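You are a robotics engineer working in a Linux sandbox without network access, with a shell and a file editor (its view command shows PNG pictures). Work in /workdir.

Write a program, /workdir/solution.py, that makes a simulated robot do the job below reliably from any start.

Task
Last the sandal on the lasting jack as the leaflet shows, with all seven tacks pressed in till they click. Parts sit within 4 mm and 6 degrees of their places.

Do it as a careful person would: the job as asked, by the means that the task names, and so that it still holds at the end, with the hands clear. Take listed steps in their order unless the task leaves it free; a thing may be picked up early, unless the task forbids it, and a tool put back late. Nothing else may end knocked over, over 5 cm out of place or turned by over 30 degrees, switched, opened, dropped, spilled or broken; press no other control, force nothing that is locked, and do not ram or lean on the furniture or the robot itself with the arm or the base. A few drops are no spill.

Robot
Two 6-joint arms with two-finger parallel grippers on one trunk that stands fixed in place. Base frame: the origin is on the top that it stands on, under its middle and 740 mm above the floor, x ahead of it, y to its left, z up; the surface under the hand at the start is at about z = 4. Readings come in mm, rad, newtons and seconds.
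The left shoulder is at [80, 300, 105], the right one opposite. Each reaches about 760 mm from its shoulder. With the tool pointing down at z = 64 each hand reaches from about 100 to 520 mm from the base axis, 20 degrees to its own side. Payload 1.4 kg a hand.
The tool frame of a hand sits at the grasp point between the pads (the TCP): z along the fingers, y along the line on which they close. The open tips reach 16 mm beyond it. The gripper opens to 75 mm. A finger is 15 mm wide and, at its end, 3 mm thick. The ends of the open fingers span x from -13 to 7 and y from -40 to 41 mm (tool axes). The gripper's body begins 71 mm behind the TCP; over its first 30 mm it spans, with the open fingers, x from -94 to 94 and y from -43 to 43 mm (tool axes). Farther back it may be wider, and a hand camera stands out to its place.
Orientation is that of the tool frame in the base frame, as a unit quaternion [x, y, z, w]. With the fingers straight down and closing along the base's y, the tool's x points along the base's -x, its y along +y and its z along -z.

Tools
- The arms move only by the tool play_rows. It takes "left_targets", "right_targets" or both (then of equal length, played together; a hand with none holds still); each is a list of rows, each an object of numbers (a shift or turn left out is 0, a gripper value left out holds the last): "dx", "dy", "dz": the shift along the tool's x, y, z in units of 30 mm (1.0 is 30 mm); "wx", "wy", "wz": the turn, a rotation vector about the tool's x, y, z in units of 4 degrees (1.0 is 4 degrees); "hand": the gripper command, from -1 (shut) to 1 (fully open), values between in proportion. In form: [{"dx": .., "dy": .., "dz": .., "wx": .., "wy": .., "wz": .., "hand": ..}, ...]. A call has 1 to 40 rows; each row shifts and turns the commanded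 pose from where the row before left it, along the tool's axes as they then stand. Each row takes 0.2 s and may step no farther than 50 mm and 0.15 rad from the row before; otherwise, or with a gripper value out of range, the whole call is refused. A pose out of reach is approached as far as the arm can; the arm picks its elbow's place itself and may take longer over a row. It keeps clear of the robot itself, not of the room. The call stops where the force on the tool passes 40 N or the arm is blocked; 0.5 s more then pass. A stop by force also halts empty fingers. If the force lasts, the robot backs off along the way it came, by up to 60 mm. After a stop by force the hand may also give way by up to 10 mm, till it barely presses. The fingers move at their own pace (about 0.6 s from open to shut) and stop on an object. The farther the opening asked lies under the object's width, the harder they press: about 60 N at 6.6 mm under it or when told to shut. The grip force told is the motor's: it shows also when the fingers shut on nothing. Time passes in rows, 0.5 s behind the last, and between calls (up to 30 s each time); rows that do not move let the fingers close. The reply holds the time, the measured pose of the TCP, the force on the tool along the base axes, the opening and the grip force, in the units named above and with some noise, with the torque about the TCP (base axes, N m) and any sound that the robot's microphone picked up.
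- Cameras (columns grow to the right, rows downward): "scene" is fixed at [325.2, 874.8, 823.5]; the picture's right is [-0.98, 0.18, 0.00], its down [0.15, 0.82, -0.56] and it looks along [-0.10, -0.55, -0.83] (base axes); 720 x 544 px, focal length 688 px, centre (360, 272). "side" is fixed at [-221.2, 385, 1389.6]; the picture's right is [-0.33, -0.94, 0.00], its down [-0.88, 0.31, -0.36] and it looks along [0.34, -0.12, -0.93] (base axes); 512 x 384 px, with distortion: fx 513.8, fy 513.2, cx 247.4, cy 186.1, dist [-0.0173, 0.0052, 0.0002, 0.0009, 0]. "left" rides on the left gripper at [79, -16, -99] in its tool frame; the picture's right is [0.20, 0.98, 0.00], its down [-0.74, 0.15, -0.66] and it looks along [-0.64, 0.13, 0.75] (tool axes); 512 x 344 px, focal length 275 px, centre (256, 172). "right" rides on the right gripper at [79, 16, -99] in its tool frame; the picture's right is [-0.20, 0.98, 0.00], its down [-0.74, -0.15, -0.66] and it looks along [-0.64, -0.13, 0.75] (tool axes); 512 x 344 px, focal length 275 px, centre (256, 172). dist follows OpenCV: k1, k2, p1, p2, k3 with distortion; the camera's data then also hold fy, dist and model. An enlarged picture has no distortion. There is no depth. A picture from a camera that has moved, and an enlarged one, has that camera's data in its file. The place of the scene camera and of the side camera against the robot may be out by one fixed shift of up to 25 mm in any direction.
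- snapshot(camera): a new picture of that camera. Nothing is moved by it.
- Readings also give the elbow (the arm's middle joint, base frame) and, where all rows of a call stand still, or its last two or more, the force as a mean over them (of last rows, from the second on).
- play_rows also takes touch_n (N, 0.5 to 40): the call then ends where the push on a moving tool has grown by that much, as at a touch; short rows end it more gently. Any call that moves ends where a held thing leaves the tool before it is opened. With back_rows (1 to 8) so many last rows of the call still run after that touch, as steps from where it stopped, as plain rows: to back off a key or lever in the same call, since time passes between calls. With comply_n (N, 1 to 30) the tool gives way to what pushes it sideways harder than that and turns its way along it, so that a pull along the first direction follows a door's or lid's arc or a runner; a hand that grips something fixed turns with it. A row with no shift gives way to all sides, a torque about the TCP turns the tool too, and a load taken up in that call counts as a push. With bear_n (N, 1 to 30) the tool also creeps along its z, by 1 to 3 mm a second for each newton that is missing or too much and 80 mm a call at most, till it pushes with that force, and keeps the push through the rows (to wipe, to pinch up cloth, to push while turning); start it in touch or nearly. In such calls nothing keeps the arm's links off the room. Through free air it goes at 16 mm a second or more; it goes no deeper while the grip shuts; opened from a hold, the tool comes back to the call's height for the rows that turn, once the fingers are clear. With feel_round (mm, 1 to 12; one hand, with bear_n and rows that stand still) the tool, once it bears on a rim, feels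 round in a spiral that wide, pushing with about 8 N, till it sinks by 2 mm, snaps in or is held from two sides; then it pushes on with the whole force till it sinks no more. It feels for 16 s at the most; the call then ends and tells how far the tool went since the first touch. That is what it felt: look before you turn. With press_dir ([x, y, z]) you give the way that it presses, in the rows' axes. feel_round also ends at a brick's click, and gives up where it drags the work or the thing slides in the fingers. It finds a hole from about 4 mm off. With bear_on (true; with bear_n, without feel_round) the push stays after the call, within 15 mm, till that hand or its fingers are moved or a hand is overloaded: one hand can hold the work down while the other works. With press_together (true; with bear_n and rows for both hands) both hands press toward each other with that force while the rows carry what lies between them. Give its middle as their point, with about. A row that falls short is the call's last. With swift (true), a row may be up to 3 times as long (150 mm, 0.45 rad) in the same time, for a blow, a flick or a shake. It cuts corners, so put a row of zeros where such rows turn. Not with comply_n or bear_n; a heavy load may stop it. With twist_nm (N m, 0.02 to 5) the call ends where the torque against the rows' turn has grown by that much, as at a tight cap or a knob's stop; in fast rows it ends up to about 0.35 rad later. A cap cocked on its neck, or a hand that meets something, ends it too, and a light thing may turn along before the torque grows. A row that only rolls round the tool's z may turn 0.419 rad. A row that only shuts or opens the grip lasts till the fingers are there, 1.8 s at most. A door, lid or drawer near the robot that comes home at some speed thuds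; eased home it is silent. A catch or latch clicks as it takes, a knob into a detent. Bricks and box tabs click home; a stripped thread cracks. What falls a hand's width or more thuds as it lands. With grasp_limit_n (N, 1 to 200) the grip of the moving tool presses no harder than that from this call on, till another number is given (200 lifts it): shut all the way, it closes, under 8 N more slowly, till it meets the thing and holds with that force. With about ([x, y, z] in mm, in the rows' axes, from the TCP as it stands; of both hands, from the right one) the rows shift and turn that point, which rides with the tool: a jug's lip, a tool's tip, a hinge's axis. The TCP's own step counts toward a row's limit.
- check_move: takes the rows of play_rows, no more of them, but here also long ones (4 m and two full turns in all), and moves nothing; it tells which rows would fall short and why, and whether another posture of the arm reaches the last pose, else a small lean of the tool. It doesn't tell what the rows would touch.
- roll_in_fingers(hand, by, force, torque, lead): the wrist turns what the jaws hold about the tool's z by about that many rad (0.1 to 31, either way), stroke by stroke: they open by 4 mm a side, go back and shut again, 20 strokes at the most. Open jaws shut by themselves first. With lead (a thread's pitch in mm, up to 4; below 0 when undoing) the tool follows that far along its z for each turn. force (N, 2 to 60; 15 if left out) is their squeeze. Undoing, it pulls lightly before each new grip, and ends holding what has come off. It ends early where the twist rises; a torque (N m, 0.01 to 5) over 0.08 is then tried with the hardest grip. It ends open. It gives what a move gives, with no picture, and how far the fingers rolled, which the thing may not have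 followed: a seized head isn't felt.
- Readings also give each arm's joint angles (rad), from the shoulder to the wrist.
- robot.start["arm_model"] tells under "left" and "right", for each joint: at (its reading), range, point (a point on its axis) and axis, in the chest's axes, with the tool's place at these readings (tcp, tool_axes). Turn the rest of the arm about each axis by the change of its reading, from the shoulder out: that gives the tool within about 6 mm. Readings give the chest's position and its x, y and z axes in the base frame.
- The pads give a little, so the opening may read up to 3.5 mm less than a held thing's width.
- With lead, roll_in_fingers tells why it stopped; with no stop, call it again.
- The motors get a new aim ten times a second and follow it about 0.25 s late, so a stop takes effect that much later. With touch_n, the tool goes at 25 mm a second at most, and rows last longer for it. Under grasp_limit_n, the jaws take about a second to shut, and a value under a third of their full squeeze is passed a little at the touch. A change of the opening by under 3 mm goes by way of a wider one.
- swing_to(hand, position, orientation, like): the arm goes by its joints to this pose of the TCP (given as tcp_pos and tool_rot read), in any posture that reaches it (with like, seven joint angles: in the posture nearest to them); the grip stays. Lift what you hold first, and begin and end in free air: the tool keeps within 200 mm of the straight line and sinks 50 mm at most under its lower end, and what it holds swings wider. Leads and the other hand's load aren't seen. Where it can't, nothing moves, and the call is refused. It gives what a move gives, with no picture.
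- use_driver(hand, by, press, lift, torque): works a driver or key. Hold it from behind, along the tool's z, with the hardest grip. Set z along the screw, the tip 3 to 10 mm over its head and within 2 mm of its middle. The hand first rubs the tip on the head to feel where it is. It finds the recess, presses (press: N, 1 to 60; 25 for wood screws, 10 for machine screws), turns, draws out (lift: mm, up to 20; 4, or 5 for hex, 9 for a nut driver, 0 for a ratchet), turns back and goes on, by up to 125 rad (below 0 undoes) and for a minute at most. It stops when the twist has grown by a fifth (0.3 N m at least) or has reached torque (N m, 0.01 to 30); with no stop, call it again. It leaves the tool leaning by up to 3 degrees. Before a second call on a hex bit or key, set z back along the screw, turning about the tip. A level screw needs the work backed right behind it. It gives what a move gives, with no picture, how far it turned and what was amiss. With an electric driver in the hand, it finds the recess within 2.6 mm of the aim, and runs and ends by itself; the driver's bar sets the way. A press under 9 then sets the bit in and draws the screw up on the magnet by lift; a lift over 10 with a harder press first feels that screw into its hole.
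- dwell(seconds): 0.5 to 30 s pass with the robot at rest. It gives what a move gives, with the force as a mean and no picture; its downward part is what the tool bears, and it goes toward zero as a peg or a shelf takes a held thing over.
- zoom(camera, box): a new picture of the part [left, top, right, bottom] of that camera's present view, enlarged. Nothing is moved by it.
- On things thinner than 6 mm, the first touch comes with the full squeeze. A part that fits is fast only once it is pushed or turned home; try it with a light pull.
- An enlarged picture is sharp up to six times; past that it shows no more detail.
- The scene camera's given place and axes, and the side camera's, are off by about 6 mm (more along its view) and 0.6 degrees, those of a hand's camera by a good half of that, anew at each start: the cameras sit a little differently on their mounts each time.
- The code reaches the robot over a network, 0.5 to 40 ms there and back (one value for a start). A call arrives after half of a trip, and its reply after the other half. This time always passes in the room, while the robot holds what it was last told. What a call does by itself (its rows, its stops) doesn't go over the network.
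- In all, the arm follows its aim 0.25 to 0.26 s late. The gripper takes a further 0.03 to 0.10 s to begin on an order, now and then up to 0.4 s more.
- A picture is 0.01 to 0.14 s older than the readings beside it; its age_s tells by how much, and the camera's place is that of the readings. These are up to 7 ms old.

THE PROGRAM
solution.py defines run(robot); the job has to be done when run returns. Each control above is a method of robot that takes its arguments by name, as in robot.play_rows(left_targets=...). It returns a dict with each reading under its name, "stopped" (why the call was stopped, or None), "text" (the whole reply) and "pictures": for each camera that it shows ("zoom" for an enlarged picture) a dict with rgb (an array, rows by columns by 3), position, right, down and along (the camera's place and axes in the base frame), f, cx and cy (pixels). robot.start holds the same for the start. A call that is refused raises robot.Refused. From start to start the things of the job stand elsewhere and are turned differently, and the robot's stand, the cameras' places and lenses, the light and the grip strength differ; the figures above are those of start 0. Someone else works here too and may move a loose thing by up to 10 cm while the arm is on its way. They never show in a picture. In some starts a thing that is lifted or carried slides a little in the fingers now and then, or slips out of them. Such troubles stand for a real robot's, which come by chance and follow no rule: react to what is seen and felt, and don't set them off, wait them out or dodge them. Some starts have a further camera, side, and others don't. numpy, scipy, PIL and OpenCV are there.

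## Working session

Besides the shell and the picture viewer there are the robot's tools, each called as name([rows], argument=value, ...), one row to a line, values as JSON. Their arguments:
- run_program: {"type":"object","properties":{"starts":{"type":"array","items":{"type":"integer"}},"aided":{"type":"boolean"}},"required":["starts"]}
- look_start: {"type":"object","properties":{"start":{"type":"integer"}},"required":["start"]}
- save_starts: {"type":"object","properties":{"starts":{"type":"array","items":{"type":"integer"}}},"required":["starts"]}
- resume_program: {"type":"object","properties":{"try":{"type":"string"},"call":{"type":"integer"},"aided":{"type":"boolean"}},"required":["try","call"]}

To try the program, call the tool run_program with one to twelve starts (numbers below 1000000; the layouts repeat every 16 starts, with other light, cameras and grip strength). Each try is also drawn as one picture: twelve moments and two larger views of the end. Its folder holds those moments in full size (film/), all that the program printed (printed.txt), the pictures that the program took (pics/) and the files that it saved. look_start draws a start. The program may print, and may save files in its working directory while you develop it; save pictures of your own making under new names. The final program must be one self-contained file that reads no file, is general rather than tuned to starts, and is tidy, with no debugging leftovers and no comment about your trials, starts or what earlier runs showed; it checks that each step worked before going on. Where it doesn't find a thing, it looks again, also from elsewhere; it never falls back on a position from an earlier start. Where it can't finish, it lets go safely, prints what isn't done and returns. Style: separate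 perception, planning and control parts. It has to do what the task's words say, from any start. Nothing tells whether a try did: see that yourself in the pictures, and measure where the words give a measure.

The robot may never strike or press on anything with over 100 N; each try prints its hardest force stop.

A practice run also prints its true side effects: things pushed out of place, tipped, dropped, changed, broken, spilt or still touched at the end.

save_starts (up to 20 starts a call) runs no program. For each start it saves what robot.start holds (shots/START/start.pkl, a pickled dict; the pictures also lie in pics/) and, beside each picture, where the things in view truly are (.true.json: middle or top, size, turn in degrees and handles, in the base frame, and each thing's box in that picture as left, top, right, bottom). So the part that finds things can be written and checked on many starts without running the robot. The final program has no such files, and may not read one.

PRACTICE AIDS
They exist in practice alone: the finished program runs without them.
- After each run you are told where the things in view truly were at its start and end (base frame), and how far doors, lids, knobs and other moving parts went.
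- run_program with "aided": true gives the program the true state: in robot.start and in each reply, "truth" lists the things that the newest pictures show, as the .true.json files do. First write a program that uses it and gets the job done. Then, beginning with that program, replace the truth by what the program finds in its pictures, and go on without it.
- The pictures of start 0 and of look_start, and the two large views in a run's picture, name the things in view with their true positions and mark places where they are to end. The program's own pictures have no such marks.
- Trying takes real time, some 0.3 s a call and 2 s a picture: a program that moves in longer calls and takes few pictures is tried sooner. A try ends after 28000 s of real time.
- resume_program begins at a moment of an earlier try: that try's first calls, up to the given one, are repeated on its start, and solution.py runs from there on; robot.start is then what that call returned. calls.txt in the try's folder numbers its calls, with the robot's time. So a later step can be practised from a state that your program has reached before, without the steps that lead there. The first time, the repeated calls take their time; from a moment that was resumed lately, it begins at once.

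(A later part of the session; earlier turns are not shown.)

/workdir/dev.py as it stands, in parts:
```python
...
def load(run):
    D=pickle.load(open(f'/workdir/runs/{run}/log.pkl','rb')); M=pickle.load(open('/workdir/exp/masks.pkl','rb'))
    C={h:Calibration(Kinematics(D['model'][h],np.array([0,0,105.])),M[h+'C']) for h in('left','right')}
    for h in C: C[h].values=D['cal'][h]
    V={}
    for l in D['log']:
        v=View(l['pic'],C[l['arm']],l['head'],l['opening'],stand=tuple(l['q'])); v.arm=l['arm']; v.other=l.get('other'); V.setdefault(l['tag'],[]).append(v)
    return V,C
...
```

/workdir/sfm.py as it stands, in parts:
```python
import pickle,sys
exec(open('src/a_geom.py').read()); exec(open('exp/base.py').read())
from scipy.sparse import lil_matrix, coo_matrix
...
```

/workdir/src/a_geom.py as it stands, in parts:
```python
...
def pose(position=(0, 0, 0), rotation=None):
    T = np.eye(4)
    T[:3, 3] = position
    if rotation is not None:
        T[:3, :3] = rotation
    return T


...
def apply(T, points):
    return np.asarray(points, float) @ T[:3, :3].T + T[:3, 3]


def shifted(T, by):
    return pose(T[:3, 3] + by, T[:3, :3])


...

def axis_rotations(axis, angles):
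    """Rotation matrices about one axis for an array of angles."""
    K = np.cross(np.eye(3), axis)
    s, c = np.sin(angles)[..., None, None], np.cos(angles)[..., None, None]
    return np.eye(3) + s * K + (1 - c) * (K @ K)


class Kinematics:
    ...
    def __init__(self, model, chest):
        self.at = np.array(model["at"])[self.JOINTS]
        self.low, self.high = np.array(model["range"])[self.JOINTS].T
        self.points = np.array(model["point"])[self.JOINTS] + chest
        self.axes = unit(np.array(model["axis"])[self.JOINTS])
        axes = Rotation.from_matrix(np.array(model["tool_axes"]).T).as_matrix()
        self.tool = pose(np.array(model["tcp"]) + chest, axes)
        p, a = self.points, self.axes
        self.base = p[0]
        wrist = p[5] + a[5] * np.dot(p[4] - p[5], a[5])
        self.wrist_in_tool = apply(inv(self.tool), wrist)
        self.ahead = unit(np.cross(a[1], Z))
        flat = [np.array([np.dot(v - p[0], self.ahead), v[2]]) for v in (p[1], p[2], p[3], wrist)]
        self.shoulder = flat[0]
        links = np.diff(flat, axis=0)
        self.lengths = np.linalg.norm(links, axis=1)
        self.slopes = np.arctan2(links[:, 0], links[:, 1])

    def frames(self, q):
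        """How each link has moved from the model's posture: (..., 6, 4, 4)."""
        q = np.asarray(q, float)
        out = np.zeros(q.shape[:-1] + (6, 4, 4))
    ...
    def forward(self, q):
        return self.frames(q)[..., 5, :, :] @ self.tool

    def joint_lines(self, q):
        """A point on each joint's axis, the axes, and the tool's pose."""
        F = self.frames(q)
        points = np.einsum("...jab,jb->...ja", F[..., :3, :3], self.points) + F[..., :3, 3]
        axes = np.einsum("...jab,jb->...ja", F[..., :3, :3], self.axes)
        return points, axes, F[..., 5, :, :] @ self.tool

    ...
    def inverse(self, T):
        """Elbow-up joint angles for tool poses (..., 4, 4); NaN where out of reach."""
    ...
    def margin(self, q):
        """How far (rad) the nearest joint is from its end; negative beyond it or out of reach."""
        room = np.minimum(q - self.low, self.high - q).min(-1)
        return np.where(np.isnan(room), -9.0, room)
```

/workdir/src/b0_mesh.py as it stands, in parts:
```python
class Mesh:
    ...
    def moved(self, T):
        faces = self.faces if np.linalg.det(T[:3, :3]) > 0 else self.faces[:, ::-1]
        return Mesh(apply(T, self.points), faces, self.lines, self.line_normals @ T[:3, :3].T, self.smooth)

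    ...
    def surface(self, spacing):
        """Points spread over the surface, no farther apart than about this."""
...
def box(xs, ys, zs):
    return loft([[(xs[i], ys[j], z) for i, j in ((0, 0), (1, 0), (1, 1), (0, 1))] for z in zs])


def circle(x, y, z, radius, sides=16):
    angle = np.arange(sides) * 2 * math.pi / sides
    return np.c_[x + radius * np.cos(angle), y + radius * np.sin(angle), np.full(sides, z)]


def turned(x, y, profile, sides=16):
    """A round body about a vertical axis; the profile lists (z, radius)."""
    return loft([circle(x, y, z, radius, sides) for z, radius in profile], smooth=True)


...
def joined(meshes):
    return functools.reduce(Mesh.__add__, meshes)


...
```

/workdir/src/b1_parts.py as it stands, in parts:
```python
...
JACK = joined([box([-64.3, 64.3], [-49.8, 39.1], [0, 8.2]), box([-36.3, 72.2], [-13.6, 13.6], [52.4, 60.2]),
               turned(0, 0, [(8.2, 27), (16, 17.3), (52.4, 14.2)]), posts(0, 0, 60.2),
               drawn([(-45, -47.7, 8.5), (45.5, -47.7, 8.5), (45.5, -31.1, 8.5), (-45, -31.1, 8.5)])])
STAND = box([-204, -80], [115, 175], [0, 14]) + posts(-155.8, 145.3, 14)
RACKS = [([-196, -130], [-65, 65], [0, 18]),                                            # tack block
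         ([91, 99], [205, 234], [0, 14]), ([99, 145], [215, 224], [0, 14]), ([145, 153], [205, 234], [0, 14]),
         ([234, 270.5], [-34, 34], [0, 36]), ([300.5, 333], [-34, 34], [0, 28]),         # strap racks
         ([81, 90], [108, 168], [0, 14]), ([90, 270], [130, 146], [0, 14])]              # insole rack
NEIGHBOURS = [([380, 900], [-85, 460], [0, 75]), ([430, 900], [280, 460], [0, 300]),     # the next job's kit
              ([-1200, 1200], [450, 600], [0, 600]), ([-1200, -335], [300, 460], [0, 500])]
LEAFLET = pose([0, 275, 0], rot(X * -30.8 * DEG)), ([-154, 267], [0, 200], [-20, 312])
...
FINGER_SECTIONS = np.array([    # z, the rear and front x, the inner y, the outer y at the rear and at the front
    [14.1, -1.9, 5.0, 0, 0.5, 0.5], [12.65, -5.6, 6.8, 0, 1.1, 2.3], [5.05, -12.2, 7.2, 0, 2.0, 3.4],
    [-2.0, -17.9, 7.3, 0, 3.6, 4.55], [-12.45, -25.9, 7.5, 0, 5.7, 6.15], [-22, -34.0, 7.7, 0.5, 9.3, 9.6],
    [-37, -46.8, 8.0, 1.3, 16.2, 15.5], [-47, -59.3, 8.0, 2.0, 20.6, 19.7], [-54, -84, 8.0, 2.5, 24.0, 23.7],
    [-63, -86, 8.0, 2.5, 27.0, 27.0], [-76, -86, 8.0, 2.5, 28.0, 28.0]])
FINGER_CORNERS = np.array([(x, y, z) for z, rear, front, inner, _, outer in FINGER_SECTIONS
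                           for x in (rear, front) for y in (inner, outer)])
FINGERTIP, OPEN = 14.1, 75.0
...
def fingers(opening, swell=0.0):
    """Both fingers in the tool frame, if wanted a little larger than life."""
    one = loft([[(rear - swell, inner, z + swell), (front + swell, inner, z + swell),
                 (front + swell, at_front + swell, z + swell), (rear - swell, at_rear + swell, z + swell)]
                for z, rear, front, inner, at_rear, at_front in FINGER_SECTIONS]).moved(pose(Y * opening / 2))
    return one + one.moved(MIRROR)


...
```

```bash
cd /workdir; python - <<'E'
s=open('src/b0_mesh.py').read()
s=s.replace("angle = np.arange(sides) * 2 * math.pi / sides","angle = (np.arange(sides) + 0.5) * 2 * math.pi / sides")
open('src/b0_mesh.py','w').write(s)
s=open('src/a_geom.py').read()
s=s.replace("""        self.slopes = np.arctan2(links[:, 0], links[:, 1])
""","""        self.slopes = np.arctan2(links[:, 0], links[:, 1])
        # Keep away from a straight elbow and from the wrist's two singular postures.
        self.low[2] = max(self.low[2], self.at[2] - self.slopes[1] + self.slopes[0] + 0.3)
        self.low[4], self.high[4] = self.low[4] + 0.15, self.high[4] - 0.15
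""")
s=s.replace('''def shifted(T, by):
    return pose(T[:3, 3] + by, T[:3, :3])
''','''def carried(poses, points):
    """The same points in each of many poses: (..., number of points, 3)."""
    return points @ np.swapaxes(poses[..., :3, :3], -1, -2) + poses[..., None, :3, 3]


def shifted(T, by):
    """The pose moved by one shift, or by each of many."""
    by = np.asarray(by, float)
    out = np.broadcast_to(T, np.broadcast_shapes(T.shape[:-2], by.shape[:-1]) + (4, 4)).copy()
    out[..., :3, 3] += by
    return out
''')
s=s.replace('''def axis_rotations(axis, angles):''','''def compass(count):
    angles = np.arange(count) * 2 * math.pi / count
    return np.c_[np.cos(angles), np.sin(angles), np.zeros(count)]


def axis_rotations(axis, angles):''')
open('src/a_geom.py','w').write(s)
s=open('src/b1_parts.py').read()
s=s.replace("""NEIGHBOURS = [([380, 900], [-85, 460], [0, 75]), ([430, 900], [280, 460], [0, 300]),     # the next job's kit
              ([-1200, 1200], [450, 600], [0, 600]), ([-1200, -335], [300, 460], [0, 500])]""","""NEIGHBOURS = [([380, 800], [-85, 460], [40, 70]), ([430, 800], [280, 300], [0, 300]),    # the next job's kit, the wall
              ([-700, 700], [470, 480], [0, 600])]""")
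open('src/b1_parts.py','w').write(s)
E
cat > src/d1_room.py <<'E'


# ======================================================================
# Planning: the room around the arms, and routes through it
# ======================================================================

AMPLE = 20.0        # more room than this is not told apart
LEAST_MARGIN = 0.06


def hand_balls(side):
    """Balls (x, y, z, radius) that fill the hand behind its fingers; the camera is on this side of the tool's y."""
    slab = [(x, y, -80, 21) for x in (-76, -44, -12) for y in (-28, 0, 28)]
    camera = [(85, 16 * side, -105, 20), (58, 12 * side, -114, 10), (36, 8 * side, -121, 10), (12, 4 * side, -128, 10)]
    motor = [(-76, 0, -104, 22), (-44, 0, -122, 38), (-44, 0, -160, 40)]
    return np.array(slab + camera + motor, float)


FINGER_BALLS = np.array([(-5, 0, -4, 24), (-14, 0, -45, 40), (-62, 0, -56, 40)], float)
LINK_SHARES = np.array([        # of the shoulder, the elbow, the forearm's end, the wrist's motor and the wrist
    [0.85, 0.15, 0, 0, 0], [0.7, 0.3, 0, 0, 0], [0.55, 0.45, 0, 0, 0], [0.4, 0.6, 0, 0, 0], [0.2, 0.8, 0, 0, 0],
    [0, 1, 0, 0, 0], [0, 0.8, 0.2, 0, 0], [0, 0.6, 0.4, 0, 0], [0, 0.4, 0.6, 0, 0], [0, 0.2, 0.8, 0, 0],
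    [0, 0, 1, 0, 0], [0, 0, 0, 1.25, -0.25]])
LINK_RADII = np.array([42, 42, 42, 44, 50, 56, 60, 54, 46, 42, 44, 42], float)


class Obstacles:
    """Points on the surfaces that a hand must keep clear of, each with the room to leave around it."""

    def __init__(self, clouds, floor=0.0):
        clouds = list(clouds) + [(np.full((1, 3), 1e4), 0)]
        self.points = np.concatenate([points for points, _ in clouds]).astype(np.float32)
        self.slack = np.concatenate([np.full(len(points), slack) for points, slack in clouds] + [[0.0]])
        self.tree, self.floor = cKDTree(self.points, balanced_tree=False, compact_nodes=False), floor

    def ball_room(self, centres, radii):
        distance, index = self.tree.query(centres, distance_upper_bound=np.max(radii) + AMPLE + 10, eps=0.03)
        return np.minimum(np.minimum(distance - self.slack[index], centres[..., 2] - self.floor) - radii, AMPLE)

    def finger_room(self, tool, opening):
        points = (self.points - tool[:3, 3].astype(np.float32)) @ tool[:3, :3].astype(np.float32)
        x, off, z = points[:, 0], np.abs(points[:, 1]) - opening / 2, points[:, 2]
        near = np.flatnonzero((np.abs(z + 30) < 68) & (np.abs(off - 14) < 38) & (np.abs(x + 40) < 72))
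        if not len(near):
            return AMPLE
        x, off, z = x[near], off[near], z[near]
        rear, front, inner, outer = (np.interp(-z, -FINGER_SECTIONS[:, 0], FINGER_SECTIONS[:, k]) for k in (1, 2, 3, 5))
        beyond = np.maximum.reduce([z - FINGERTIP, -76 - z, 0.76 * (rear - x), x - front, inner - off, off - outer])
        return min((beyond - self.slack[near] - 0.025 * np.maximum(FINGERTIP - z, 0)).min(), AMPLE)

    def hand_room(self, tools, opening, balls):
        """The room (mm) around a hand at each of these tool poses."""
        room = np.minimum(self.ball_room(carried(tools, balls[:, :3]), balls[:, 3] + 3).min(1),
                          tip_height(tools, opening) - self.floor)
        near = self.ball_room(carried(tools, FINGER_BALLS[:, :3]), FINGER_BALLS[:, 3] + opening / 2).min(1) < 14
        for n in np.flatnonzero(near):
            room[n] = min(room[n], self.finger_room(tools[n], opening))
        return room


def tip_height(tools, opening):
    """How high the fingers' lowest point is; what lies far behind the tips counts as a little lower."""
    up = tools[..., 2, :]
    heights = up[..., [0, 2]] @ FINGER_CORNERS[:, [0, 2]].T - 0.025 * (FINGERTIP - FINGER_CORNERS[:, 2])
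    return (heights - np.abs(up[..., 1:2]) * (FINGER_CORNERS[:, 1] + np.asarray(opening)[..., None] / 2)).min(-1) + up[..., 3]


def link_balls(arm, q):
    joints, _, tools = arm.kin.joint_lines(q)
    wrist = carried(tools, arm.kin.wrist_in_tool[None])
    return LINK_SHARES @ np.concatenate([joints[..., 1:5, :], wrist], -2), tools, wrist[..., 0, :]


def posture_room(arm, q, opening, obstacles, load=None):
    """The room (mm) around an arm, its hand and its load (points in the tool frame) in each posture."""
    links, tools, wrist = link_balls(arm, q)
    outer = np.r_[arm.balls[:13], FINGER_BALLS + [0, 0, 0, opening / 4]]
    rooms = [obstacles.hand_room(tools, opening, arm.balls),
             obstacles.ball_room(links[:, 3:], LINK_RADII[3:] + 6).min(1),
             (wrist - arm.kin.base)[:, :2].__pow__(2).sum(1) ** 0.5 - 60]
    if load is not None:
        rooms.append(obstacles.ball_room(carried(tools, load), 2.0).min(1))
        outer = np.r_[outer, np.c_[load[::6], np.full(len(load[::6]), 12)]]
    apart = np.linalg.norm(carried(tools, outer[:, :3])[:, :, None] - links[:, None, :11], axis=3)
    rooms.append((apart - outer[:, 3:] - LINK_RADII[:11]).min((1, 2)) + 6)
    return np.min(rooms, 0)


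@functools.lru_cache(16)
def finger_cloud(opening):
    return fingers(opening).surface(4)


def ball_cloud(centres, radii):
    index = np.arange(70) + 0.5
    height, angle = 1 - index / 35, index * 2.39996
    sphere = np.c_[np.sqrt(1 - height ** 2)[:, None] * np.c_[np.cos(angle), np.sin(angle)], height]
    return (centres[:, None] + radii[:, None, None] * sphere).reshape(-1, 3)


def hand_clouds(arm, tool, opening):
    return [(apply(tool, finger_cloud(2 * round(opening / 2))), 3.0),
            (ball_cloud(apply(tool, arm.balls[:, :3]), arm.balls[:, 3]), 7.0)]


def arm_clouds(arm, q, opening):
    links, tool, _ = link_balls(arm, q)
    return hand_clouds(arm, tool, opening) + [(ball_cloud(links, LINK_RADII), 12.0)]


@functools.lru_cache(1)
def furniture_clouds():
    board = box(*LEAFLET[1]).moved(LEAFLET[0])
    return [(JACK.surface(3.5), 1.5), (STAND.surface(5), 2.5), (joined([box(*rack) for rack in RACKS]).surface(6), 3.5),
            (board.surface(18), 9.0), (joined([box(*block) for block in NEIGHBOURS]).surface(28), 14.0)]


def robot_clouds(arms):
    bases = [box([x - 38, x + 38], [y - 102, y + 102], [0, 4]) + turned(x, y, [(0, 42), (130, 42)])
             for x, y, _ in (arm.kin.base for arm in arms)]
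    return [(joined(bases).surface(9), 4.0), (turned(0, 0, [(0, 54), (90, 54), (120, 26), (750, 26)]).surface(14), 9.0)]


def joint_span(a, b):
    """About how far (mm) the hand travels between two postures."""
    return np.linalg.norm((a - b) * [450, 420, 380, 240, 220, 130], axis=-1)


def plan_route(arm, goal, opening, obstacles, load=None):
    """Postures that lead to the goal in straight joint moves, or None."""
    rng, start = np.random.default_rng(arm.stand), arm.q

    def room(q):
        return posture_room(arm, q, opening, obstacles, load)

    ends = room(np.array([start, goal]))

    def clear(q):
        need = np.minimum(ends[0] + 0.08 * joint_span(q, start), ends[1] + 0.08 * joint_span(q, goal))
        return room(q) >= np.minimum(need, 13) - 1.5

    @functools.lru_cache(None)
    def passable(i, j):
        q = np.linspace(nodes[i], nodes[j], int(joint_span(nodes[i], nodes[j]) / 13) + 3)[1:-1]
        return all(clear(part).all() for part in (q[::4], np.delete(q, slice(None, None, 4), 0)) if len(part))

    nodes = np.array([start, goal])
    if passable(0, 1):
        return [goal]
    tools = arm.kin.forward(nodes)
    backed = [shifted(T, way * by) for T in tools for way in (Z, -T[:3, 2]) for by in (25, 60, 120, 200)]
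    fresh = np.r_[arm.kin.inverse(np.array(backed)), [[q[0], -0.05, 1.3, 0.95, 1.57, q[5]] for q in nodes]]
    for count, spread in ((30, 0.25), (60, 0.5), (120, 0.8)):
        between = start + rng.uniform(0, 1, (count, 1)) * (goal - start) + rng.normal(0, spread, (count, 6))
        fresh = np.r_[fresh, between + [0, -0.2, -0.1, 0, 0, 0]]
        fresh = fresh[arm.margin(fresh) > LEAST_MARGIN]
        nodes, fresh = np.r_[nodes, fresh[clear(fresh)] if len(fresh) else fresh], fresh[:0]
        costs = joint_span(nodes[:, None], nodes) + 80
        for _ in range(2 * count):
            before = dijkstra(costs, indices=0, return_predecessors=True)[1]
            if before[1] < 0:
                break
            path = [1]
            while path[0] != 0:
                path.insert(0, before[path[0]])
            blocked = next((edge for edge in zip(path, path[1:]) if not passable(*sorted(edge))), None)
            if blocked is None:
                return list(nodes[path[1:]])
            costs[blocked], costs[blocked[::-1]] = 0, 0
    return None
E
sed -i 's/(wrist - arm.kin.base)\[:, :2\].__pow__(2).sum(1) \*\* 0.5 - 60\]/np.linalg.norm((wrist - arm.kin.base)[:, :2], axis=1) - 60]/' src/d1_room.py
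cat runs/009_start6/calls.txt | head -5; cat runs/007_start10/calls.txt | sed -n 1,8p
```

```text
1 1.8 s play_rows
2 3.4 s play_rows
3 5.3 s play_rows
4 6.0 s play_rows
5 6.7 s play_rows
1 1.8 s play_rows
2 3.5 s play_rows
3 5.8 s play_rows
4 5.8 s snapshot
5 7.8 s play_rows
6 7.8 s snapshot
7 8.9 s play_rows
8 8.9 s snapshot
```

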